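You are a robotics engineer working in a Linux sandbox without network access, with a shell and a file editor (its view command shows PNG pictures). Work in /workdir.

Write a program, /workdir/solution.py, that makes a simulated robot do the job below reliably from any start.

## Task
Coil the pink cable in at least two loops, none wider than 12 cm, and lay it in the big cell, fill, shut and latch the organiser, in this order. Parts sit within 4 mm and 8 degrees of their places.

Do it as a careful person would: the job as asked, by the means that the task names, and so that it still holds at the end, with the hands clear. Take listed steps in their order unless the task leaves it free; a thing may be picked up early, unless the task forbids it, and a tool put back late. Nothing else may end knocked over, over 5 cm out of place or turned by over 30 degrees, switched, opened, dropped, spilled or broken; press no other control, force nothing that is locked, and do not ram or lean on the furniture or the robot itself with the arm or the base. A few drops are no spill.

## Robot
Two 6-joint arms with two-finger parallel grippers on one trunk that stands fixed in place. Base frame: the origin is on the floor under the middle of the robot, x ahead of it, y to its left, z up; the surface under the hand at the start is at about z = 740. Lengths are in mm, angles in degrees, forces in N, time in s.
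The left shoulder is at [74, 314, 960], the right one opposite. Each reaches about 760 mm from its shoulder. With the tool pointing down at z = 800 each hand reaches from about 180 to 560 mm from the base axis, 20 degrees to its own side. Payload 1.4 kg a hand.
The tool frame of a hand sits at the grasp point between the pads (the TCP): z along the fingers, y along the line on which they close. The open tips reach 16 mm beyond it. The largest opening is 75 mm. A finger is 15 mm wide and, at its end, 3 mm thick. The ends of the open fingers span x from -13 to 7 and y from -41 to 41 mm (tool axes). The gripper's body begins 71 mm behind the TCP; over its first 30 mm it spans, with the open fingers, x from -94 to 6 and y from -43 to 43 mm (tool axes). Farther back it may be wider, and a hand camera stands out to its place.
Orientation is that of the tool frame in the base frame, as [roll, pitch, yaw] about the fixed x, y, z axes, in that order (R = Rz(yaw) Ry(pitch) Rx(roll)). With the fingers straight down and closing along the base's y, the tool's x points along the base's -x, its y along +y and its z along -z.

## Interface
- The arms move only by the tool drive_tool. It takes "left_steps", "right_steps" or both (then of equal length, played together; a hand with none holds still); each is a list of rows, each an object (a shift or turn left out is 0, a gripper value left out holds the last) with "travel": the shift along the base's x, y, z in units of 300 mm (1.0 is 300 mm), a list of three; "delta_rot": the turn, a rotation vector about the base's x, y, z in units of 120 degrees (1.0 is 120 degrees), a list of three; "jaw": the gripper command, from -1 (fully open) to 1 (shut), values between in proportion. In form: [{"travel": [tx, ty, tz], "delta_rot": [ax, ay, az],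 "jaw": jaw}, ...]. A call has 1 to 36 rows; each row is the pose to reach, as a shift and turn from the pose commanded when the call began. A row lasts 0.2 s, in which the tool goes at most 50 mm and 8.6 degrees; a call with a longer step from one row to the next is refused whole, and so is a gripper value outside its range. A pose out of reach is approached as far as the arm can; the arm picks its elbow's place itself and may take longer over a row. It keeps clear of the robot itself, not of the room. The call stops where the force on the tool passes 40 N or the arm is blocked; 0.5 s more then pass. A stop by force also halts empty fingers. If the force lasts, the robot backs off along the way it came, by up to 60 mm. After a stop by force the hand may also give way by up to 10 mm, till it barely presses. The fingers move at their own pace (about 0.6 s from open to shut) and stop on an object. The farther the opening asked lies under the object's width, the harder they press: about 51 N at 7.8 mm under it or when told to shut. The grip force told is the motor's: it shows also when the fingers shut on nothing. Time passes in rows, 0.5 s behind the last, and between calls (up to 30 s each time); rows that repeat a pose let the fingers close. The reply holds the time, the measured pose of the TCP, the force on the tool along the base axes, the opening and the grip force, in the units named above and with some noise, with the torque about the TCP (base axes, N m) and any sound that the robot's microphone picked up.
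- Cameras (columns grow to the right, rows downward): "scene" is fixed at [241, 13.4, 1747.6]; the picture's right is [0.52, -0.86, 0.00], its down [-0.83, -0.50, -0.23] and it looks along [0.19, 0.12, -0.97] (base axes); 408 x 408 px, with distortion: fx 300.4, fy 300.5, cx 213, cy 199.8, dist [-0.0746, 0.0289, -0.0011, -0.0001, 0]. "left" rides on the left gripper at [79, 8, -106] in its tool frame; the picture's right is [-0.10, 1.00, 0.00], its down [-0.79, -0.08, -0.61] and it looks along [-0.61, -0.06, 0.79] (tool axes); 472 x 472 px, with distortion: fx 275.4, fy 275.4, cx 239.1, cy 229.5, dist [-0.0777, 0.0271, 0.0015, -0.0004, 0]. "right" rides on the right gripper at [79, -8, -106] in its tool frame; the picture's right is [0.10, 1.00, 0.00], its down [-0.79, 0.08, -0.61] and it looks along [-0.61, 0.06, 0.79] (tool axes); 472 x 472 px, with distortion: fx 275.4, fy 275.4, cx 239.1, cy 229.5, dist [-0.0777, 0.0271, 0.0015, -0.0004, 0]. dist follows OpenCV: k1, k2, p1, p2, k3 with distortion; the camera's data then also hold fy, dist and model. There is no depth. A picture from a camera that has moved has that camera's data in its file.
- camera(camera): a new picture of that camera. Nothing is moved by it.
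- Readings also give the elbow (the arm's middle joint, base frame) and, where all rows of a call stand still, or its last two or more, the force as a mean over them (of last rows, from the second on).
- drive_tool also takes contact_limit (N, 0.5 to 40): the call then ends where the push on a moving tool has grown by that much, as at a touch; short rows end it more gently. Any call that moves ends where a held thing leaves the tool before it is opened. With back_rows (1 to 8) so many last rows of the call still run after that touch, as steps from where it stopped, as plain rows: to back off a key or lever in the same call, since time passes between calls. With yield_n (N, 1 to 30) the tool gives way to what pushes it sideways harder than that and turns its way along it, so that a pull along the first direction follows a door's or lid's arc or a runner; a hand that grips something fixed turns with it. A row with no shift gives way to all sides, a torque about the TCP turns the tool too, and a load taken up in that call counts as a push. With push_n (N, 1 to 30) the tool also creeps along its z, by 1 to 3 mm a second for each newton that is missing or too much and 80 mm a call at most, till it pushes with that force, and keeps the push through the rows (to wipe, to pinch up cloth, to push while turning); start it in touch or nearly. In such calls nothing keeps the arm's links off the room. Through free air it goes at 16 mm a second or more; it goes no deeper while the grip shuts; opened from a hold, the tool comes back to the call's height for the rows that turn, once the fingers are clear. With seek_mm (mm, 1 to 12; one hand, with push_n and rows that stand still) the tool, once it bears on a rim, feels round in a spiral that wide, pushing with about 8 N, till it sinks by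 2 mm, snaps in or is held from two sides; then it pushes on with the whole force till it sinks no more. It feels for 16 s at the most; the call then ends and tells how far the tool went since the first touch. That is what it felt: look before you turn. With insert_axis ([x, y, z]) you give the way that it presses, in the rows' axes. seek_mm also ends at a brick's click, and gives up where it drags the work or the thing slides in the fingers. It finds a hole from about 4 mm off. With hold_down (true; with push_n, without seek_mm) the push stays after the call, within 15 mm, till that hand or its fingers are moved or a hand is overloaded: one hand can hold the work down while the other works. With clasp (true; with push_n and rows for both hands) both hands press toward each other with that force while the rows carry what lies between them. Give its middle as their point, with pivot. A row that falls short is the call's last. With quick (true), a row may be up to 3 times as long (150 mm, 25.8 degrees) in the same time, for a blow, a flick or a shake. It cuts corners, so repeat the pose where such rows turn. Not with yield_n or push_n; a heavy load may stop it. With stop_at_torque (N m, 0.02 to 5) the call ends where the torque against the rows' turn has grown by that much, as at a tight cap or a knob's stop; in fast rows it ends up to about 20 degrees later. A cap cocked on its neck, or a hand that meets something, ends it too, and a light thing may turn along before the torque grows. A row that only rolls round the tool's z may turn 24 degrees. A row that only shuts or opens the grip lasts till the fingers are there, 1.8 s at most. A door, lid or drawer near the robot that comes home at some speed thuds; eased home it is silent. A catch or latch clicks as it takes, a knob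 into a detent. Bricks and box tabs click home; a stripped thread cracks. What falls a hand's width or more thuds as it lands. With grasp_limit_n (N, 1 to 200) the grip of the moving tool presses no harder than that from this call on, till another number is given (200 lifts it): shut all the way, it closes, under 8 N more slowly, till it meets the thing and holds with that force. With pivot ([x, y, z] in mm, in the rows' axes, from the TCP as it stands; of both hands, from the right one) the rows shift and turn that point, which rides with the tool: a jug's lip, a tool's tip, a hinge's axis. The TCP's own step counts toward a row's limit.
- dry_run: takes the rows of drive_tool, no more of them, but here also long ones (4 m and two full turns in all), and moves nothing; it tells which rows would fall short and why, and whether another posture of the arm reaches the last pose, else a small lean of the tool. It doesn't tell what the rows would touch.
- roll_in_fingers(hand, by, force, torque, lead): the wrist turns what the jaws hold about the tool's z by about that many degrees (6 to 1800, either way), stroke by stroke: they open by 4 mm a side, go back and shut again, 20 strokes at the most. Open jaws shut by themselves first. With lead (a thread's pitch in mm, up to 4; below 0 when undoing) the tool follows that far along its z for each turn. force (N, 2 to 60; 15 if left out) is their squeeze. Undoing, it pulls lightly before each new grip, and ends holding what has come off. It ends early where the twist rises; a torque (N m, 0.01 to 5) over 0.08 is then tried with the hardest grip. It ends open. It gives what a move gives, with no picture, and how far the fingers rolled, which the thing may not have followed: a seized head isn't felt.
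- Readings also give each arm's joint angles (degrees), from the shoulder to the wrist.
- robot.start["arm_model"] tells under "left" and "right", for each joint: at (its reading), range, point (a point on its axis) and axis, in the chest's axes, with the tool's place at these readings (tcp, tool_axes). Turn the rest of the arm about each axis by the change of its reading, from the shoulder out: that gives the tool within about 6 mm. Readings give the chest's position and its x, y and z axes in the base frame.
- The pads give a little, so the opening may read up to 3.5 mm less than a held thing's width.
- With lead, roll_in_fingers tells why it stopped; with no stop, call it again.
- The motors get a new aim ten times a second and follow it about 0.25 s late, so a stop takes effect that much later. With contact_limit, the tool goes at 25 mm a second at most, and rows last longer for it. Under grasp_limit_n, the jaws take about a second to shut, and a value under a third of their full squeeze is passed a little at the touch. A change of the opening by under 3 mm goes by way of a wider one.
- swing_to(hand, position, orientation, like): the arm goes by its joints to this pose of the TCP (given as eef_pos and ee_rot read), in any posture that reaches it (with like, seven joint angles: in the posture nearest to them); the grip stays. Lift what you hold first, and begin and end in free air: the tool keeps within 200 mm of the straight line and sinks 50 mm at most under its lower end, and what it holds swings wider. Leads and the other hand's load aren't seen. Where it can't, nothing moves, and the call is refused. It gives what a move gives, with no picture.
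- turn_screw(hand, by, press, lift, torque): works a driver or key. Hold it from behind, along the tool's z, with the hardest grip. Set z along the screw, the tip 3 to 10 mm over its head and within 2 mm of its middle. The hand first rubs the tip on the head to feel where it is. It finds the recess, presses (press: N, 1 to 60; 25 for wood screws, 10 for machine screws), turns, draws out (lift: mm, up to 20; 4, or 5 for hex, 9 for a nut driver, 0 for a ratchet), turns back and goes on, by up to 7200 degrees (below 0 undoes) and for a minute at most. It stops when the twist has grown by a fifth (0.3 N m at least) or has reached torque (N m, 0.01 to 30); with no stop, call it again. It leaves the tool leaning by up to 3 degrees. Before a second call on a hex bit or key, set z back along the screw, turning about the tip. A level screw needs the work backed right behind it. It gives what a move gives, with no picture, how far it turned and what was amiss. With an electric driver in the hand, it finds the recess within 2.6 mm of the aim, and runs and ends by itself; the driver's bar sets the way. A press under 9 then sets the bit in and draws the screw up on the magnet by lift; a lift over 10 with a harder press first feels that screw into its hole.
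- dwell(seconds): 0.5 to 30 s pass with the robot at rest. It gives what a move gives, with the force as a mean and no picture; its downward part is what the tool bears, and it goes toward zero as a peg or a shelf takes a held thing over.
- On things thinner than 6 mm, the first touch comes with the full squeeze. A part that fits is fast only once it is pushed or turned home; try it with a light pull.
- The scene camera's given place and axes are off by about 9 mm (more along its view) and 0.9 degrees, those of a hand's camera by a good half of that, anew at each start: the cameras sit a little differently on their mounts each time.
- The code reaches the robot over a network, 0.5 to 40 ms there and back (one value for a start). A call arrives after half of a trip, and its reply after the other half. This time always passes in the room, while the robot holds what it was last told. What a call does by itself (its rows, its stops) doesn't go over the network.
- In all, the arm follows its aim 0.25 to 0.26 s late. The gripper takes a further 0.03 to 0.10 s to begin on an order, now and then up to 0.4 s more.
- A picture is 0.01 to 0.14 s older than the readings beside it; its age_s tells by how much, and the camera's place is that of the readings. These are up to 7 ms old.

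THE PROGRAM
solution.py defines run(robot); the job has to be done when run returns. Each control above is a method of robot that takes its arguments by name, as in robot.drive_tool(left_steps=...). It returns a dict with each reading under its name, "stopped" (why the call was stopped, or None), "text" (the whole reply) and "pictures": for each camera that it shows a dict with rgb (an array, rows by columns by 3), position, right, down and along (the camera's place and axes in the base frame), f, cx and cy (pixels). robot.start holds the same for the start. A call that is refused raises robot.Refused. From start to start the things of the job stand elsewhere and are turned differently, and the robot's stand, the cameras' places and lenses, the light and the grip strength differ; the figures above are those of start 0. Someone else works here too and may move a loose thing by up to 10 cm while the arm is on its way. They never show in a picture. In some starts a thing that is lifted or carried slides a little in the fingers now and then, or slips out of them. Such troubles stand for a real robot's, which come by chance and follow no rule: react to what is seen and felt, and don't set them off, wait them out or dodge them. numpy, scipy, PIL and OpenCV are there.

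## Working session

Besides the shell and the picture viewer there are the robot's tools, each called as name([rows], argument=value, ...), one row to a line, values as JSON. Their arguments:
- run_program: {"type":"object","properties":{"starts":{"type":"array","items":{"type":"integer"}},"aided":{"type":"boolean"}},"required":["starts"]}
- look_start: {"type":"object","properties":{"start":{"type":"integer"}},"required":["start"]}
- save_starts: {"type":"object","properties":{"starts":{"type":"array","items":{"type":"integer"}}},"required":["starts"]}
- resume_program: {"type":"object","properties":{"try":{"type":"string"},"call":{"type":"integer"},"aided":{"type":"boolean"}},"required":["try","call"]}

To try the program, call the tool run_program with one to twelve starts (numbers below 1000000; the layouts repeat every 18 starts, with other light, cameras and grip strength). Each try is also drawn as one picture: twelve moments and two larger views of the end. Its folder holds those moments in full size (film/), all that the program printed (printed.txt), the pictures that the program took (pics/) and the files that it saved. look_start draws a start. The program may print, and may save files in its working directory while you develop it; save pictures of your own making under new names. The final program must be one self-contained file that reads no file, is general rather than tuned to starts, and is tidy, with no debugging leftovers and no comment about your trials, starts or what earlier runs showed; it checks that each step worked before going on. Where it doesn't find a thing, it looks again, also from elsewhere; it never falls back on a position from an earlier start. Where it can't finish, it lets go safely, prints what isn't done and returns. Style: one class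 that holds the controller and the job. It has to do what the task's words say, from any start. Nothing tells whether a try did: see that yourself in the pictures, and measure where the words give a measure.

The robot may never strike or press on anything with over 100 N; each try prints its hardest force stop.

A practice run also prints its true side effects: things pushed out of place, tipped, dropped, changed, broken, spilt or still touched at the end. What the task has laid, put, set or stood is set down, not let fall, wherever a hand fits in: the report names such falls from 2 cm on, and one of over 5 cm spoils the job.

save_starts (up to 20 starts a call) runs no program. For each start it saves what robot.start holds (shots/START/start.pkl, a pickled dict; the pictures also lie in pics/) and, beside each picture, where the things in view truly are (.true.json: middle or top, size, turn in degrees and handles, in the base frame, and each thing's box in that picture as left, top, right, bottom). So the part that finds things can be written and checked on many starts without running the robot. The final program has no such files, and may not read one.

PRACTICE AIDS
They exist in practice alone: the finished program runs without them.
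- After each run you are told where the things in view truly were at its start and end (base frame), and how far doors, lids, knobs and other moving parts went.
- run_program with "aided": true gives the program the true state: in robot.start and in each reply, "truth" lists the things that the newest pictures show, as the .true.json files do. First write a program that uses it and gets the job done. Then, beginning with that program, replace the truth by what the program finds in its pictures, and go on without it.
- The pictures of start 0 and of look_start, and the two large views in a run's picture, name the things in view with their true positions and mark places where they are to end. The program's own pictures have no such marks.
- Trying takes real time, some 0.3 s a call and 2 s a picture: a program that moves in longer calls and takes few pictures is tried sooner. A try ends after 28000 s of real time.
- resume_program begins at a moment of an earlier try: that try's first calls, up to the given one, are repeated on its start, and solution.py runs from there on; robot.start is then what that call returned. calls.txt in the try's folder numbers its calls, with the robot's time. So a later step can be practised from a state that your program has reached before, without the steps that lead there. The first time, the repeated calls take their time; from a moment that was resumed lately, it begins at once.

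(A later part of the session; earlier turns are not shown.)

```bash
cd /workdir; wc -l dev/*.py; ls runs | tail -10
```

```text
   56 dev/base.py
   19 dev/cal1.py
   23 dev/cal2.py
   17 dev/cam.py
   15 dev/ctrace.py
    8 dev/hook.py
  426 dev/job.py
   29 dev/kin.py
    9 dev/mont.py
   71 dev/org.py
   36 dev/plan.py
  100 dev/rod.py
   23 dev/t_grip.py
  832 total
011_start13
012_start13
013_start13
013_start2
013_start5
014_start13
014_start2
014_start5
015_start13
015_start2
```

```bash
cd /workdir; cat dev/job.py
```

```text
"""Coil the pink cable, pack the cable organiser, shut it and latch it."""
import cv2
import numpy as np
from scipy import ndimage as ndi
from scipy.spatial.transform import Rotation

HANDS = ('left', 'right')
SIDE = {'left': 1, 'right': -1}
JOINTS = [0, 1, 3, 4, 5, 6]         # the joints that move, among the seven readings
TABLE = 740.0
RIM = 767.0                         # top of the organiser's walls
TIP = 16.0                          # the fingertips reach this far beyond the TCP
CAMERA = np.array([79.0, 0.0, -106.0])
HINGE = 66.0                        # behind the middle of the big cell
LID_OPEN = 188.4


def turn(axis, degrees):
    """Rotation matrix about 'x', 'y', 'z' or a unit vector."""
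    axis = np.eye(3)['xyz'.index(axis)] if isinstance(axis, str) else np.asarray(axis, float)
    x, y, z = axis
    cross = np.array([[0, -z, y], [z, 0, -x], [-y, x, 0]])
    angle = np.radians(degrees)
    return np.eye(3) + np.sin(angle) * cross + (1 - np.cos(angle)) * cross @ cross


def spin(vector):
    """Rotation matrix of a rotation vector in degrees."""
    return Rotation.from_rotvec(vector, degrees=True).as_matrix()


def twist(matrix):
    """Rotation vector, in degrees, of a rotation matrix."""
    return Rotation.from_matrix(matrix).as_rotvec(degrees=True)


def facing(yaw, lean=0.0, roll=0.0):
    """Tool axes with the fingers down, the camera behind them as seen along yaw, and the tips leaning ahead."""
    return turn('z', yaw) @ turn('y', -lean) @ turn('x', roll) @ np.diag([-1.0, 1.0, -1.0])


def heading(degrees):
    return np.array([np.cos(np.radians(degrees)), np.sin(np.radians(degrees))])


def bearing(vector):
    return np.degrees(np.arctan2(vector[1], vector[0]))


def wrap(degrees):
    return (degrees + 180.0) % 360.0 - 180.0


def lid_point(along, depth, angle=LID_OPEN):
    """(back, height) of a point of the lid, `along` from the hinge and `depth` outside its rim."""
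    c, s = heading(angle)
    return HINGE - along * c + depth * s, RIM + along * s + depth * c


def organiser_lines():
    """Bright lines of the open organiser as (left, back, height) from the middle of the big cell."""
    def frame(right, left, near, far):
        near, far = np.array(near, float), np.array(far, float)
        trim = 4 * (far - near) / np.linalg.norm(far - near)
        return [((right + 4, *near), (left - 4, *near)), ((right + 4, *far), (left - 4, *far)),
                ((right, *(near + trim)), (right, *(far - trim))), ((left, *(near + trim)), (left, *(far - trim)))]
    lines = frame(-67, 133.5, (-63, RIM), (63, RIM))
    lines += [((66.9, -61, 766.2), (66.9, 61, 766.2)), ((69, 0, 766.2), (131.5, 0, 766.2))]
    lines += frame(-54.9, 121.6, (-50.6, 741.2), (50.6, 741.2))
    lines += frame(-67, 133.2, lid_point(2.2, 0.9), lid_point(127.4, 0.9))
    lines += frame(-54.9, 121.6, lid_point(12.5, 7), lid_point(116.5, 7))
    return np.array(lines, float)


LINES = organiser_lines()
RIM_LINES, BODY_LINES = 6, 10       # how many of the lines belong to the rim, and to the body


class Job:
    """The controller of the two arms and the job that they do."""

    class Failed(Exception):
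        """A step could not be finished."""

    def __init__(self, robot):
        self.robot = robot
        self.reply = robot.start
        chest = np.array(robot.start['chest position'], float)
        self.arm = {}
        for hand in HANDS:
            model = robot.start['arm_model'][hand]
            axes = np.array(model['axis'], float)[JOINTS]
            self.arm[hand] = dict(
                at=np.array(model['at'], float)[JOINTS], range=np.array(model['range'], float)[JOINTS],
                points=np.array(model['point'], float)[JOINTS] + chest,
                axes=axes / np.linalg.norm(axes, axis=1)[:, None], tcp=np.array(model['tcp'], float) + chest,
                tool=Rotation.from_matrix(np.array(model['tool_axes'], float).T).as_matrix())
        self.error = {hand: np.zeros(12) for hand in HANDS}     # joint offsets; camera shift and turn on its mount
        self.command = {hand: self.reading(hand) for hand in HANDS}
        self.target = dict(self.command)
        self.box = None                                         # x, y of the big cell and the heading of its back

    # ---------------------------------------------------------------- kinematics

    def chain(self, hand, angles):
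        """Tool pose at these joint angles, with a point on each joint's axis and that axis."""
        arm = self.arm[hand]
        rot, shift, points, axes = np.eye(3), np.zeros(3), [], []
        for point, axis, change in zip(arm['points'], arm['axes'], angles - arm['at']):
            points.append(rot @ point + shift)
            axes.append(rot @ axis)
            step = turn(axis, change)
            shift = rot @ (point - step @ point) + shift
            rot = rot @ step
        return rot @ arm['tcp'] + shift, rot @ arm['tool'], np.array(points), np.array(axes)

    def solve(self, hand, pos, rot, margin=2.0):
        """Joint readings that truly put the tool at this pose, or None."""
        arm, offset = self.arm[hand], self.error[hand][:6]
        low, high = arm['range'][:, 0] + margin, arm['range'][:, 1] - margin
        base = bearing(pos[:2] - arm['points'][0, :2]) * arm['axes'][0, 2]
        wrist = wrap(bearing(-rot[:2, 0]) - base * arm['axes'][0, 2]) * np.sign(arm['axes'][5, 2])
        angles = np.clip([base, 25, 95, 55, 90, wrist], low, high)
        for _ in range(50):
            p, r, points, axes = self.chain(hand, angles + offset)
            miss = np.r_[pos - p, np.radians(twist(rot @ r.T)) * 150]
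            size = np.linalg.norm(miss)
            if size < 0.1:
                return angles
            jac = np.vstack([np.cross(axes, p - points).T, axes.T * 150])
            step = np.linalg.solve(jac.T @ jac + 25 * np.eye(6), jac.T @ miss * min(1, 100 / size))
            angles = np.clip(angles + np.degrees(step), low, high)
        return None

    def reachable(self, hand, pos, rot, margin=4.0):
        """Whether the arm reaches this pose with the hand clear of the robot's platform."""
        parts = pos + np.array([CAMERA, CAMERA + [15, 0, -20], [-94, 43, -85], [-94, -43, -85], [0, 43, -85],
                                [0, -43, -85], [-120, 0, -150]]) @ rot.T
        if np.any((parts[:, 0] < 188) & (parts[:, 2] < 915)):
            return False
        return self.solve(hand, np.asarray(pos, float), rot, margin) is not None

    def angles(self, hand):
        return np.array(self.reply[hand + '_joint angles'], float)[JOINTS]

    def reading(self, hand):
        return (np.array(self.reply[hand + '_eef_pos'], float),
                Rotation.from_euler('xyz', self.reply[hand + '_ee_rot'], degrees=True).as_matrix())

    def corrected(self, hand, angles, pos, rot):
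        """Where something on the hand truly is that is read at this pose."""
        p0, r0, _, _ = self.chain(hand, angles)
        p1, r1, _, _ = self.chain(hand, angles + self.error[hand][:6])
        fix = r1 @ r0.T
        return p1 + fix @ (pos - p0), fix @ rot

    def pose(self, hand):
        return self.corrected(hand, self.angles(hand), *self.reading(hand))

    def opening(self, hand):
        return self.reply[hand + '_grip_width']

    # ---------------------------------------------------------------- motion

    def swivel(self, hand, angles):
        """How far the first and the last joint together turn a hand about the vertical."""
        signs = np.sign(self.arm[hand]['axes'][:, 2])
        return angles[0] * signs[0] + angles[5] * signs[5]

    def path(self, hand, pos, rot):
        """Length, turn and course of the commanded pose on the straight way to a true pose."""
        angles = self.solve(hand, pos, rot, 0.5)
        if angles is None:
            raise self.Failed(f'the {hand} hand cannot reach {np.round(pos)}')
        p0, r0 = self.command[hand]
        p1, r1, _, _ = self.chain(hand, angles)
        total = r1 @ r0.T
        yaw = bearing([total[0, 0] + total[1, 1], total[1, 0] - total[0, 1]])
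        wanted = self.swivel(hand, angles) - self.swivel(hand, self.angles(hand))
        yaw = wanted + wrap(yaw - wanted)       # the way round that the wrist's range allows
        tilt = twist(turn('z', -yaw) @ total)
        return (np.linalg.norm(p1 - p0), np.hypot(abs(yaw) + abs(tilt[2]), np.linalg.norm(tilt[:2])),
                lambda share: (p0 + (p1 - p0) * share, turn('z', yaw * share) @ spin(tilt * share) @ r0))

    def drive(self, goals, step=45.0, angle=8.3, jaw=None, hold=0, **options):
        """Take the hands along straight lines to true poses {hand: (position, axes)}; False if they fell short."""
        goals = {hand: (np.array(pos, float), rot) for hand, (pos, rot) in goals.items()}
        paths = {hand: self.path(hand, *goal) for hand, goal in goals.items()}
        self.target.update(goals)
        count = int(np.ceil(max(max(length / step, swing / angle, 1) for length, swing, _ in paths.values())))
        shares = np.r_[np.arange(1, count + 1), np.full(hold, count)] / count
        for part in np.array_split(shares, (len(shares) + 19) // 20):
            rows = {}
            for hand, (_, _, course) in paths.items():
                p0, r0 = self.command[hand]
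                steps = [dict(travel=list((p - p0) / 300), delta_rot=list(twist(r @ r0.T) / 120))
                         for p, r in map(course, part)]
                if jaw is not None:
                    steps[0]['jaw'] = float(np.clip(1 - jaw / 37.5, -1, 1))
                rows[hand + '_steps'], self.command[hand] = steps, course(part[-1])
            self.reply = self.robot.drive_tool(**rows, **options)
            behind = max(np.linalg.norm(self.reading(hand)[0] - self.command[hand][0]) for hand in paths)
            if self.reply['stopped'] or 'out of reach' in self.reply['text'] or behind > 35:
                self.note('short:', round(behind), [l for l in self.reply['text'].split('\n') if not l.startswith(('left_', 'right_', 'chest', 't:'))])
                for hand in paths:
                    self.command[hand], self.target[hand] = self.reading(hand), self.pose(hand)
                return False
        return True

    def move(self, hand, pos=None, rot=None, **options):
        pos = self.target[hand][0] if pos is None else pos
        rot = self.target[hand][1] if rot is None else rot
        return self.drive({hand: (pos, rot)}, **options)

    def grip(self, hand, width, hold=0, **options):
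        """Open to this width; 0 shuts the fingers with their full squeeze."""
        return self.move(hand, jaw=width, hold=hold, **options)

    def park(self, hand):
        """Take a hand up and out to its own side."""
        pos, rot = self.pose(hand)
        if pos[2] < 880:
            self.rise(hand, 890)
        self.move(hand, [280, 440 * SIDE[hand], 950], facing(10 * SIDE[hand]))

    def rise(self, hand, height):
        """Go straight up, as near to this height as the arm reaches."""
        pos, rot = self.target[hand]
        for z in np.arange(height, pos[2], -15.0):
            if self.solve(hand, np.r_[pos[:2], z], rot) is not None:
                return self.move(hand, np.r_[pos[:2], z])
        return False

    def note(self, *words):
        print(round(self.reply['t'], 1), *words, file=open('log.txt', 'a'))

    # ---------------------------------------------------------------- pictures

    def picture(self, hand):
        """A picture of a hand's camera with the joint readings that go with it."""
        self.reply = {**self.reply, **self.robot.camera(camera=hand)}
        shot = self.reply['pictures'][hand]
        rgb = np.asarray(shot['rgb'], np.float32)
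        return dict(hand=hand, rgb=rgb, angles=self.angles(hand), dist=np.array(shot['dist'], float),
                    focal=np.array([shot['f'], shot['fy']]), middle=np.array([shot['cx'], shot['cy']]),
                    pos=np.array(shot['position'], float),
                    rot=np.array([shot['right'], shot['down'], shot['along']], float).T,
                    bright=np.log(cv2.GaussianBlur(0.6 * rgb[..., 2] + 0.4 * rgb[..., 1], (0, 0), 0.7) + 25))

    def camera(self, view):
        """True place and axes of the camera that took a view."""
        hand, error = view['hand'], self.error[view['hand']]
        pos, rot = self.corrected(hand, view['angles'], view['pos'], view['rot'])
        tool = self.chain(hand, view['angles'] + error[:6])[1]
        return pos + tool @ error[6:9], spin(tool @ error[9:]) @ rot

    def project(self, view, points, camera=None):
        """Pixels of points in the base frame; those out of sight land outside the picture."""
        pos, rot = camera or self.camera(view)
        local = (np.asarray(points, float) - pos) @ rot
        x, y = (local[..., k] / np.maximum(local[..., 2], 1e-3) for k in (0, 1))
        r2 = np.minimum(x * x + y * y, 3.0)
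        k1, k2, p1, p2, k3 = view['dist']
        radial = 1 + r2 * (k1 + r2 * (k2 + r2 * k3))
        bent = np.stack([x * radial + 2 * p1 * x * y + p2 * (r2 + 2 * x * x),
                         y * radial + 2 * p2 * x * y + p1 * (r2 + 2 * y * y)], -1)
        return np.where((r2 < 3.0)[..., None], bent * view['focal'] + view['middle'], -99.0)

    def overhead(self, view, layer, centre, half, height, yaw=0.0, cell=1.0, fill=0.0):
        """A layer of a view on a level plane: rows run along yaw, columns to the left of it."""
        rows, cols = (np.arange(-(n // cell), n // cell + 1) * cell for n in np.broadcast_to(half, 2))
        flat = centre[:2] + rows[:, None, None] * heading(yaw) + cols[None, :, None] * heading(yaw + 90)
        pixels = self.project(view, np.dstack([flat, np.full(flat.shape[:2], height)])).astype(np.float32)
        return cv2.remap(layer, pixels[..., 0], pixels[..., 1], cv2.INTER_LINEAR, borderValue=fill)

    def aim(self, hand, point, yaw=0.0, lean=0.0, roll=0.0, height=920.0):
        """A reachable pose, leaning more if need be, whose camera has the point in the clear part of its picture."""
        for extra in (0, 10, 20, 30, 40):
            rot = facing(yaw, lean + extra, roll)
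            eye, ray = rot @ CAMERA, rot @ np.array([-0.28, 0.0, 0.96])
            pos = np.r_[point[:2] - eye[:2] + ray[:2] * (height + eye[2] - TABLE) / ray[2], height]
            if (pos + rot @ [-130, 0, -130])[0] < 570 and self.reachable(hand, pos, rot):
                return pos, rot
        return None

    def look(self, hand, point, **how):
        """A picture of a place on the table, or None if the hand cannot take it that way."""
        goal = self.aim(hand, np.asarray(point, float), **how)
        if goal is None or not self.move(hand, *goal, jaw=75, hold=1):
            return None
        return self.picture(hand)

    def radial(self, hand, point):
        """Heading from the arm's first axis to a point."""
        return bearing(np.asarray(point)[:2] - self.arm[hand]['points'][0, :2])

    # ---------------------------------------------------------------- the organiser and the calibration

    def placed(self, points, box=None):
        """Base-frame place of (left, back, height) points of the organiser."""
        box = self.box if box is None else box
        points = np.asarray(points, float)
        flat = box[:2] + points[..., :1] * heading(box[2] + 90) + points[..., 1:2] * heading(box[2])
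        return np.concatenate([flat, points[..., 2:]], -1)

    def spot_box(self, view, centre=(330, 20), radius=190, yaws=np.arange(-50, 51, 2.0)):
        """Score and pose of the best match of the organiser's rim in a view."""
        centre, best, half = np.array(centre, float), (0.0, None), radius + 150
        for yaw in yaws:
            top = self.overhead(view, view['bright'], centre, half, RIM, yaw, 2.0, np.nan)
            ridges = []
            for axis in (0, 1):
                ridge = np.nan_to_num(top - np.maximum(np.roll(top, 2, axis), np.roll(top, -2, axis)))
                ridge = ndi.uniform_filter1d(np.clip(ridge, -0.03, 0.08), 7, 1 - axis)
                ridges.append(ndi.maximum_filter1d(ridge, 3, axis).clip(0))
            score = 0
            for (a, b), weight in zip(LINES[:RIM_LINES, :, 1::-1], (1, 1, 1, 1, 2, 2)):
                axis, length = int(a[0] != b[0]), int(np.linalg.norm(b - a) / 2)
                line = ndi.uniform_filter1d(ridges[axis], length, 1 - axis) * length * weight
                score = score + np.roll(line, -np.round((a + b) / 4).astype(int), (0, 1))
            score = score[75:-75, 75:-75]
            if score.max() > best[0]:
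                back, left = (np.array(np.unravel_index(score.argmax(), score.shape)) - radius // 2) * 2.0
                best = score.max(), np.r_[centre + back * heading(yaw) + left * heading(yaw + 90), yaw]
        return best

    def edges(self, view, box, lines, reach):
        """Points on the organiser's lines, each with the nearest bright ridge in the view and the normal there."""
        counts = (np.linalg.norm(lines[:, 1] - lines[:, 0], axis=1) / 4).astype(int)
        points = np.vstack([np.linspace(a, b, n) for (a, b), n in zip(lines, counts)])
        ahead = points + np.repeat((lines[:, 1] - lines[:, 0]) / counts[:, None], counts, 0)
        pixels = self.project(view, self.placed(points, box))
        along = self.project(view, self.placed(ahead, box)) - pixels
        along /= np.linalg.norm(along, axis=1)[:, None] + 1e-9
        normal = np.c_[-along[:, 1], along[:, 0]]
        offsets = np.arange(-reach - 3, reach + 3.1, 0.5)
        across = pixels[:, None] + offsets[:, None] * normal[:, None]
        profile = np.mean([ndi.map_coordinates(view['bright'], (across + k * along[:, None]).T[::-1], order=1,
                                               cval=np.nan).T for k in (-2, 0, 2)], 0)
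        flanks = profile[:, :-12], profile[:, 12:]
        ridge = np.nan_to_num(profile[:, 6:-6] - 0.6 * np.maximum(*flanks) - 0.4 * np.minimum(*flanks))
        offsets = offsets[6:-6]
        peak = (ridge * np.exp(-0.5 * (offsets / reach) ** 2)).argmax(1)
        inner = np.clip(peak, 1, len(offsets) - 2)
        before, top, after = (ridge[np.arange(len(ridge)), inner + k] for k in (-1, 0, 1))
        offset = offsets[inner] + np.clip(0.25 * (before - after) / np.minimum(before - 2 * top + after, -1e-6), -.5, .5)
        good = (top > 0.04) & (peak == inner)
        return points[good], (pixels + offset[:, None] * normal)[good], normal[good]

    def edge_terms(self, view, box, found):
        """Distances of found edges from the model's, and their slopes for the arm's errors and the box's pose."""
        points, pixels, normal = found
        hand, (pos, rot) = view['hand'], self.camera(view)
        world = self.placed(points, box)
        now = self.project(view, world, (pos, rot))
        slope = np.stack([((self.project(view, world + 0.1 * e, (pos, rot)) - now) * normal).sum(1) / 0.1
                          for e in np.eye(3)], 1)
        _, tool, pivots, axes = self.chain(hand, view['angles'] + self.error[hand][:6])

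        def about(pivot, axis):
            return np.radians((np.cross(axis, world - pivot) * slope).sum(1))
        arm = np.c_[np.transpose([-about(p, a) for p, a in zip(pivots, axes)]), -slope @ tool,
                    np.transpose([-about(pos, a) for a in tool.T])]
        return ((pixels - now) * normal).sum(1), arm, np.c_[slope[:, :2], about(np.r_[box[:2], 0], [0, 0, 1])]

    def calibrate(self, views):
        """Fit both arms' joint offsets and camera mounts, and the organiser's pose, to its lines in the views."""
        self.box = np.median([view['box'] for view in views], 0)
        prior = np.r_[np.tile([2.0] * 5 + [3.0] + [3.5] * 3 + [0.5] * 3, 2), 100, 100, 100] ** -2.0
        for first, (count, reach) in enumerate(((RIM_LINES, 6), (RIM_LINES, 8), (RIM_LINES, 5), (None, 5), (None, 3.5),
                                                (None, 2.5), (None, 2.5))):
            found = [self.edges(view, self.box if first else view['box'], LINES[:count], reach) for view in views]
            for scale in (4, 1, 0.4) if first else (100, 10, 3, 1):
                normal = np.diag(prior)
                pull = -prior * np.r_[self.error['left'], self.error['right'], 0, 0, 0]
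                for view, edges in zip(views, found):
                    miss, arm, box = self.edge_terms(view, self.box, edges)
                    jac = np.zeros((len(miss), 27))
                    jac[:, 12 * HANDS.index(view['hand']):][:, :12], jac[:, 24:] = arm, box
                    weighted = jac.T * 0.25 / (1 + (miss / (scale * reach / 2)) ** 2)
                    normal, pull = normal + weighted @ jac, pull + weighted @ miss
                    view['fit'] = int((np.abs(miss) < 1).sum())
                step = np.linalg.solve(normal, pull)
                self.error = {hand: self.error[hand] + step[12 * k:12 * k + 12] for k, hand in enumerate(HANDS)}
                self.box = self.box + step[24:]

    def survey(self):
        """Find the organiser and calibrate both arms on it."""
        for hand in sorted(HANDS, key=lambda h: -SIDE[h] * self.pose(h)[0][1]):
            self.park(hand)
        views, box = [], None
        for hand in HANDS:
            side = SIDE[hand]
            for point in ((340, 70), (340, -60), (340, 200), (450, 50)) if box is None else ():
                view = self.look(hand, point, lean=10, height=960)
                score, found = self.spot_box(view) if view else (0, None)
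                if score > 20:
                    box = found
                    break
            if box is None:
                self.park(hand)
                continue
            middle = self.placed([30, 25, TABLE], box)
            for swing, lean, roll, height in ((70, 0, 0, 930), (45, 20, 0, 940), (20, 0, 18, 890), (0, 0, 0, 870),
                                              (-10, 25, 0, 900), (-45, 0, -12, 910), (-70, 0, 0, 930)):
                view = self.look(hand, middle, yaw=self.radial(hand, middle) + side * swing, lean=lean,
                                 roll=side * roll, height=height)
                if view:
                    score, view['box'] = self.spot_box(view, box[:2], 60, box[2] + np.arange(-14, 15, 2.0))
                    view['score'] = round(score)
                    if score > 14:
                        views.append(view)
            self.park(hand)
        if any(sum(view['hand'] == hand for view in views) < 3 for hand in HANDS):
            raise self.Failed('the organiser was not found')
        self.calibrate(views)
        self.target = {hand: self.pose(hand) for hand in HANDS}
        self.note('box', self.box, [(view['score'], view['fit']) for view in views], *self.error.values())
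        return views

    # ---------------------------------------------------------------- the pink cable

    @staticmethod
    def pink(view):
        r, g, b = view['rgb'].transpose(2, 0, 1)
        return 3 * (r + 0.5 * b - 1.5 * g) / (r + g + b + 30)
```

```bash
cd /workdir; cat dev/t_grip.py dev/hook.py dev/mk.sh dev/plan.py dev/rod.py; nproc; free -g | head -2
```

```text
def test(s, robot):
    views = s.survey()
    pickle.dump(dict(views=views, error=s.error, box=s.box, start={k: v for k, v in robot.start.items() if k != 'pictures'}), open('cal.pkl', 'wb'))
    T = {t['name']: t for t in robot.start['truth']}; s.note('true', T['big cell']['top'], T['big cell']['yaw']+90)
    c = np.array(T['pink cable']['centre'][:2]); c[0] = 320
    for k, (w, z, push) in enumerate(((25, 753, 0), (25, 750, 0), (25, 756, 0), (50, 753, 0), (50, 757, 2), (25, 757, 2), (50, 750, 0), (25, 745, 0))):
        v = s.look('right', c, height=920)
        M = s.overhead(v, s.pink(v), c, 200, 742) > 0.5
        P = np.argwhere(M) - 200 + c; P = P[(P[:, 0] > 285) & (P[:, 0] < 400)]
        g = P[np.argmin(P[:, 1] + 3*np.abs(P[:, 0] - 310 - 10*k))]; Q = P[np.linalg.norm(P - g, axis=1) < 12]; g = Q.mean(0)
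        yaw = (bearing(np.linalg.svd(Q - g)[2][0]) + 90) % 180 - 90; R = facing(yaw)
        g = g + heading(yaw + 90) * (w/2 - 10) * (-1)**k
        s.move('right', [*g, 785], R, jaw=w); s.move('right', [*g, z], R, step=15, hold=1)
        out = lambda t: s.note('   ', t, s.pose('right')[0] - [*g, 0], twist(s.pose('right')[1] @ R.T), s.reply['right_ft_force'], s.opening('right'))
        s.note(k, w, z, push, g, yaw); out('down')
        if push:
            s.move('right', hold=2, push_n=push); out('push'); s.grip('right', 0, hold=4, push_n=push); s.command['right'] = s.reading('right')
        else: s.grip('right', 0)
        out('shut')
        if k in (0, 4): s.picture('right')
        s.move('right', [*g, 775]); out('up')
        s.move('right', [*g, 760]); s.grip('right', 20); s.move('right', [*g, 800])


import pickle, traceback
def run(robot):
    np.set_printoptions(precision=1, suppress=True, linewidth=200, legacy='1.25')
    s = Job(robot)
    try: test(s, robot)
    except Exception: s.note(traceback.format_exc()[-900:]); print('EXC')
cd /workdir; cat dev/job.py dev/$1.py dev/hook.py > solution.py; python -m py_compile solution.py
from scipy import ndimage as ndi
def topmask(d, x0, x1, y0, y1, z=743):
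    X, Y = np.meshgrid(np.arange(x0, x1), np.arange(y0, y1), indexing='ij')
    uv = proj(d, np.c_[X.ravel(), Y.ravel(), np.full(X.size, z)]).astype(np.float32).reshape(*X.shape, 2)
    return cv2.remap(pinkness(d['rgb']), uv[..., 0], uv[..., 1], cv2.INTER_LINEAR)
def standing(M, j0):
    """x index for each y index from j0 up: best smooth path through the pink"""
    S = np.clip(M, 0, 0.8); n, m = S.shape
    acc = S[:, m-1].copy(); back = []
    for j in range(m-2, j0-1, -1):
        opts = np.stack([np.roll(acc, -k) - 0.12*k*k for k in (-1, 0, 1)])
        b = opts.argmax(0); back.append(b-1); acc = opts.max(0) + S[:, j]*(1 if j < j0+130 else 3)
    i = int(acc.argmax()); xs = [i]
    for b in back[::-1]:
        i = (i + b[i]) % n; xs.append(i)
    return ndi.gaussian_filter1d(np.array(xs, float), 4, mode='nearest')
def bundle(M, g, yaw):
    """grip near g (index coords) that takes in the strands beside it"""
    B = (M > 0.45); D = ndi.distance_transform_edt(~B)
    best = None
    for da in (0, -12, 12, -24, 24):
        t = np.array([np.cos(np.radians(yaw+da)), np.sin(np.radians(yaw+da))]); nrm = np.array([-t[1], t[0]])
        u = np.arange(-45, 66)
        line = ndi.map_coordinates(M, (g[None]+u[:, None]*nrm).T, order=1) > 0.45
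        clear = np.min([ndi.map_coordinates(D, (g[None]+u[:, None]*nrm+k*t).T, order=1) for k in (-6, 0, 6)], 0)
        for a in range(0, 40, 2):
            for b in range(52, len(u), 2):
                if b-a > 72: break
                inside = np.flatnonzero(line[a:b])
                if not len(inside): continue
                far = u[a:b][inside]
                got = np.sum((far > -28) & (far < 45))
                sc = min(got, 14) + 1.2*min(clear[a], clear[b], 9) - 0.04*(b-a) - 0.05*abs(da)
                if best is None or sc > best[0]:
                    best = (sc, g+nrm*(u[a]+u[b])/2, yaw+da, b-a-3, got, min(clear[a], clear[b]))
    return best[1:]
import numpy as np, mujoco, cv2
from scipy.spatial.transform import Rotation as Rot
from scipy.interpolate import splprep, splev
def resample(P,n):
    P=np.asarray(P,float); s=np.r_[0,np.cumsum(np.linalg.norm(np.diff(P,axis=0),axis=1))]
    t=np.linspace(0,s[-1],n); return np.c_[[np.interp(t,s,P[:,k]) for k in range(P.shape[1])]].T
def smooth(P,n=400):
    t,u=splprep(np.asarray(P,float).T,s=0); return np.array(splev(np.linspace(0,1,n),t)).T
def quat(R): return Rot.from_matrix(R).as_quat()[[3,0,1,2]]
class Rod:
    """shape: 2D polyline (mm) from the wide plug's back to the small plug's back. z=0 is the table."""
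    def __init__(s,shape,Lgb=80,gj=0.7,mu=0.6,mub=0.4,ky=1/45,mw=0.2,ms=0.08,n=44,L=885,box=None,dt=0.002,keep=1.0):
        P=resample(shape,n+1); e=np.diff(P,axis=0); a=np.unwrap(np.arctan2(e[:,1],e[:,0]))
        a=np.r_[a[0],a,a[-1]]; l=L/n/1000; rho=0.02; EI=rho*9.81*(Lgb/1000)**3; s.EI=EI
        s.n=n; s.l=l; s.ky=ky*1000*l
        lens=np.r_[0.038,np.full(n,l),0.028]; s.lens=lens; mid=(n+2)//2; s.mid=mid
        k=EI/l; dmp=k*0.02; arm=max(k*dt*dt*1.0,2e-8)
        def geom(i,sg):
            c=sg*lens[i]/2
            if i==0: return f'<geom type="box" pos="{c} 0 0" size="0.019 0.0075 0.004" mass="{mw*rho}"/>'
            if i==n+1: return f'<geom type="box" pos="{c} 0 0" size="0.014 0.0055 0.003" mass="{ms*rho}"/>'
            return f'<geom type="capsule" fromto="0 0 0 {sg*lens[i]} 0 0" size="0.0019" mass="{rho*l}"/>'
        def J(i): return ''.join(f'<joint name="{ax}{i}" axis="{v}" stiffness="{k*g}" damping="{dmp*g}" armature="{arm}"/>' for ax,v,g in (('z','0 0 1',1),('y','0 1 0',1),('x','1 0 0',gj)))
        fw=''.join(f'<body name="b{i}" pos="{lens[i-1]} 0 0">{J(i)}{geom(i,1)}' for i in range(mid+1,n+2))+'</body>'*(n+1-mid)
        bw=''.join(f'<body name="b{i}" pos="{0 if i==mid-1 else -lens[i+1]} 0 0">{J(i)}{geom(i,-1)}' for i in range(mid-1,-1,-1))+'</body>'*mid
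        B=''
        if box is not None:
            w=lambda x,y,sx,sy,z=.0135,sz=.0135: f'<geom type="box" pos="{x} {y} {z}" size="{sx} {sy} {sz}" friction="{mub}" priority="2" contype="1" conaffinity="0"/>'
            B=f'<body pos="{box[0]/1000} {box[1]/1000} 0" euler="0 0 {box[2]}">'+w(0,.0335,.064,.1015,-.003,.005)+w(.063,.0335,.001,.1015)+w(-.063,.0335,.001,.1015)+w(0,-.067,.064,.001)+w(0,.067,.064,.001)+w(0,.134,.064,.001)+w(0,.1,.001,.033)+w(.031,.1,.028,.028,.012,.01)+\
              f'<geom type="box" pos="0.131 .0335 .0165" euler="0 8.4 0" size=".065 .1015 .002" friction="{mub}" priority="2" contype="1" conaffinity="0"/></body>'
        H=''.join(f'<body name="h{h}" mocap="true" pos="0 0 2"/>'+''.join(f'<body name="f{h}{j}" mocap="true" pos="0 {j} 3"><geom type="box" size="0.005 0.002 0.03" pos="0 0 0.03" friction="0.8" priority="3" contype="1" conaffinity="0"/></body>' for j in (0,1)) for h in (0,1))
        E=''.join(f'<weld name="w{h}_{i}" body1="h{h}" body2="b{i}" active="false" solref="0.004 1" solimp="0.999 0.9999 0.001" torquescale="0.05"/>' for h in (0,1) for i in range(n+2))
        xml=f'''<mujoco><option timestep="{dt}" integrator="implicitfast" cone="elliptic" impratio="10" tolerance="1e-6" iterations="20" jacobian="sparse"/>
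<default><geom friction="{mu}" solref="0.005 1" solimp="0.97 0.995 0.001"/></default>
<worldbody><geom type="plane" size="2 2 .1" priority="1" contype="1" conaffinity="0"/>{B}{H}<body name="b{mid}"><freejoint/>{geom(mid,1)}{fw}{bw}</body></worldbody><equality>{E}</equality></mujoco>'''
        s.m=m=mujoco.MjModel.from_xml_string(xml); s.d=d=mujoco.MjData(m); s.box=box
        s.bid=np.array([m.body(f'b{i}').id for i in range(n+2)])
        ids=[i for i in range(n+2) if i!=mid]
        s.qz=np.array([m.joint(f'z{i}').qposadr[0] for i in ids]); s.qy=s.qz+1; s.qx=s.qz+2
        ang=np.array([a[i]-a[i-1] if i>mid else a[i]-a[i+1] for i in ids])
        d.qpos[s.qz]=ang; m.qpos_spring[s.qz]=ang*keep
        d.qpos[:3]=[*(P[mid-1]/1000),0.004]; d.qpos[3:7]=[np.cos(a[mid]/2),0,0,np.sin(a[mid]/2)]
        s.hand=[None,None]; s.log=[]; s.hp=[None,None]
        s.run(0.3)
    def pts(s):
        X=s.d.xpos[s.bid]; A=s.d.xmat[s.bid].reshape(-1,3,3)[:,:,0]; m=s.mid
        return 1000*np.vstack([X[:m]-A[:m]*s.lens[:m,None],X[m:],X[-1]+A[-1]*s.lens[-1]])
    def seg(s,i):
        P=s.pts(); return (P[i]+P[i+1])/2, s.d.xmat[s.bid[i]].reshape(3,3).copy()
    def plastic(s):
        q,r=s.d.qpos,s.m.qpos_spring; dz,dy=q[s.qz]-r[s.qz],q[s.qy]-r[s.qy]; n=np.hypot(dz,dy)+1e-9
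        f=np.maximum(0,1-s.ky/n); r[s.qz]+=f*dz; r[s.qy]+=f*dy
    def run(s,T,fn=None):
        n=max(1,int(round(T/s.m.opt.timestep)))
        for k in range(n):
            if fn: fn((k+1)/n)
            mujoco.mj_step(s.m,s.d)
            if k%10==0: s.plastic()
    def setp(s,h,p,R):
        s.hp[h]=(np.array(p,float),R); s.d.mocap_pos[3*h]=np.array(p)/1000; s.d.mocap_quat[3*h]=quat(R)
    def grab(s,h,segs,p=None,R=None):
        segs=np.atleast_1d(segs); c,Rs=s.seg(segs[0])
        if p is None: p=c
        if R is None: R=Rot.from_euler('z',np.arctan2(Rs[1,0],Rs[0,0])).as_matrix()
        s.setp(h,p,R)
        for i in segs:
            e=s.m.equality(f'w{h}_{i}').id; b=s.bid[i]; Rb=s.d.xmat[b].reshape(3,3); c=s.seg(i)[0]/1000
            s.m.eq_data[e,:3]=Rb.T@(c-s.d.xpos[b]); s.m.eq_data[e,3:6]=R.T@(c-np.array(p)/1000); s.m.eq_data[e,6:10]=quat(R.T@Rb); s.d.eq_active[e]=1
    def release(s,h):
        s.d.eq_active[h*(s.n+2):(h+1)*(s.n+2)]=0; s.hp[h]=None
    def move(s,T,*tg):
        """tg: (h, p, rotvec degrees)"""
        st=[(h,s.hp[h][0],np.array(p,float),s.hp[h][1],np.radians(rv)) for h,p,rv in tg]
        def fn(u):
            for h,p0,p1,R0,rv in st: s.setp(h,p0+(p1-p0)*u,Rot.from_rotvec(rv*u).as_matrix()@R0)
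        s.run(T,fn)
    def snap(s,t=''): s.log.append((t,s.pts(),[None if h is None else h[0].copy() for h in s.hp]))
def draw(log,box=None,c=(0,0),span=400,size=260,cols=6):
    ims=[]
    for t,P,H in log:
        k=size/span; im=np.full((size+size//2,size,3),245,np.uint8)
        tp=lambda p:(int((size/2-(p[1]-c[1])*k)*16),int((size/2-(p[0]-c[0])*k)*16)); sd=lambda p:(tp(p)[0],int((size*1.5-4-p[2]*k)*16))
        if box is not None:
            R=Rot.from_euler('z',box[2],degrees=True).as_matrix()[:2,:2]
            Q=np.array([[62,66],[62,-66],[-62,-66],[-62,66]])@R.T+box[:2]
            cv2.polylines(im,[np.int32([tp(q) for q in Q])],True,(90,90,90),1,cv2.LINE_AA,4)
            cv2.rectangle(im,sd([0,box[1]+66,27]),sd([0,box[1]-66,0]),(90,90,90),1,cv2.LINE_AA,4)
        for i in np.argsort(P[1:,2]+P[:-1,2]):
            z=(P[i,2]+P[i+1,2])/2; col=(140,60,230) if z<12 else (0,150,230) if z<27 else (200,120,0)
            w=4 if i==0 else 3 if i==len(P)-2 else 1
            cv2.line(im,tp(P[i]),tp(P[i+1]),col,w,cv2.LINE_AA,4); cv2.line(im,sd(P[i]),sd(P[i+1]),col,w,cv2.LINE_AA,4)
        for h in H:
            if h is not None: cv2.circle(im,tp(h),60,(0,140,0),1,cv2.LINE_AA,4)
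        cv2.putText(im,str(t),(3,12),0,0.4,(0,0,0),1); im[:,-1]=0; im[-1]=0; ims.append(im)
    while len(ims)%cols: ims.append(np.zeros_like(ims[0]))
    return np.vstack([np.hstack(ims[r:r+cols]) for r in range(0,len(ims),cols)])
px1=[(292,130),(290,155),(285,180),(268,205),(240,217),(200,221),(160,218),(125,225),(95,245),(78,275),(68,310),(57,410),(64,455),(85,495),(125,522),(170,538),(260,555),(340,565),(400,568),(450,562),(490,548),(520,520),(545,472),(555,420),(558,360),(555,320),(538,287),(510,265),(465,254),(420,240),(396,218),(386,190),(386,160),(390,138)]
S1=smooth([(543-v*.6,-83-u*.6) for u,v in px1])
px13=[(68,138),(55,163),(44,188),(22,202),(0,212),(-17,235),(-14,263),(0,283),(30,314),(62,337),(100,346),(140,342),(200,318),(260,293),(300,272),(320,238),(314,202),(285,178),(235,164),(200,168),(175,187),(155,210),(132,219),(113,210),(109,188),(120,168)]
S13=smooth([(533-v,12-u) for u,v in px13])
2
               total        used        free      shared  buff/cache   available
Mem:               3           0           3           0           0           3
```

View /workdir/start0/pics/000_scene.png

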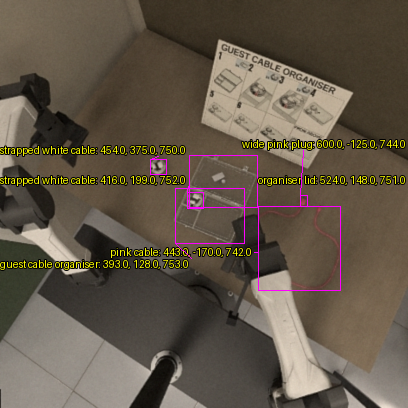

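```bash
cd /workdir; ls runs/011_start13 runs/011_start13/pics runs/015_start13 v | head -150; cat shots/13/pics/*scene*.true.json | head -80
```

```text
runs/011_start13:
calls.txt
film
film.png
pics
printed.txt
solution.py

runs/011_start13/pics:
033_scene.json
033_scene.png
037_right.json
037_right.png
042_right.json
042_right.png
051_right.json
051_right.png
057_right.json
057_right.png
066_right.json
066_right.png
071_right.json
071_right.png
080_right.json
080_right.png
086_right.json
086_right.png
095_right.json
095_right.png
101_right.json
101_right.png

runs/015_start13:
cal.pkl
calls.txt
film
film.png
log.txt
pics
printed.txt
solution.py

v:
a.png
b.png
c.png
cal2.log
poses.pkl
poses2.pkl
{"time_s": 0.0, "things": [{"name": "pink cable", "centre": [277.0, -136.0, 742.0], "corners": [[317.0, -302.0, 742.0], [386.0, -59.0, 744.0], [253.0, 20.0, 742.0], [243.0, -282.0, 742.0]], "top_z": 744.0, "box": [239, 174, 343, 249]}, {"name": "big cell", "top": [363.0, 90.0, 742.0], "size": [132.0, 124.0], "yaw": -100.0}, {"name": "guest cable organiser", "centre": [366.0, 123.0, 753.0], "size": [203.0, 132.0, 27.0], "yaw": -100.0, "tilt": 0, "foot_top_z": [740.0, 767.0], "box": [165, 187, 240, 243]}, {"name": "strapped white cable", "centre": [410.0, 183.0, 752.0], "size": [56.0, 56.0, 20.0], "yaw": -100.0, "tilt": 0, "foot_top_z": [742.0, 762.0], "box": [169, 202, 188, 221]}, {"name": "strapped white cable", "centre": [439.0, 411.0, 750.0], "size": [56.0, 56.0, 20.0], "yaw": 117.0, "tilt": 0, "foot_top_z": [740.0, 760.0], "box": [96, 223, 114, 241]}, {"name": "small pink plug", "centre": [364.0, -117.0, 743.0], "size": [11.0, 6.0, 28.0], "yaw": -127.0, "tilt": 90, "foot_top_z": [740.0, 746.0]}, {"name": "wide pink plug", "centre": [401.0, -70.0, 744.0], "size": [15.0, 8.0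, 38.0], "yaw": -127.0, "tilt": 90, "foot_top_z": [740.0, 748.0], "box": [252, 176, 258, 188]}, {"name": "organiser lid", "centre": [497.0, 101.0, 751.0], "handles": [[559.0, 90.0, 744.0]], "moves": "turns", "axis": [0.17, 0.99, 0.0], "pivot": [433.0, 111.0, 767.0], "now": 188.4, "shut_open": [0.0, 200.0], "box": [158, 151, 230, 202]}]}
```

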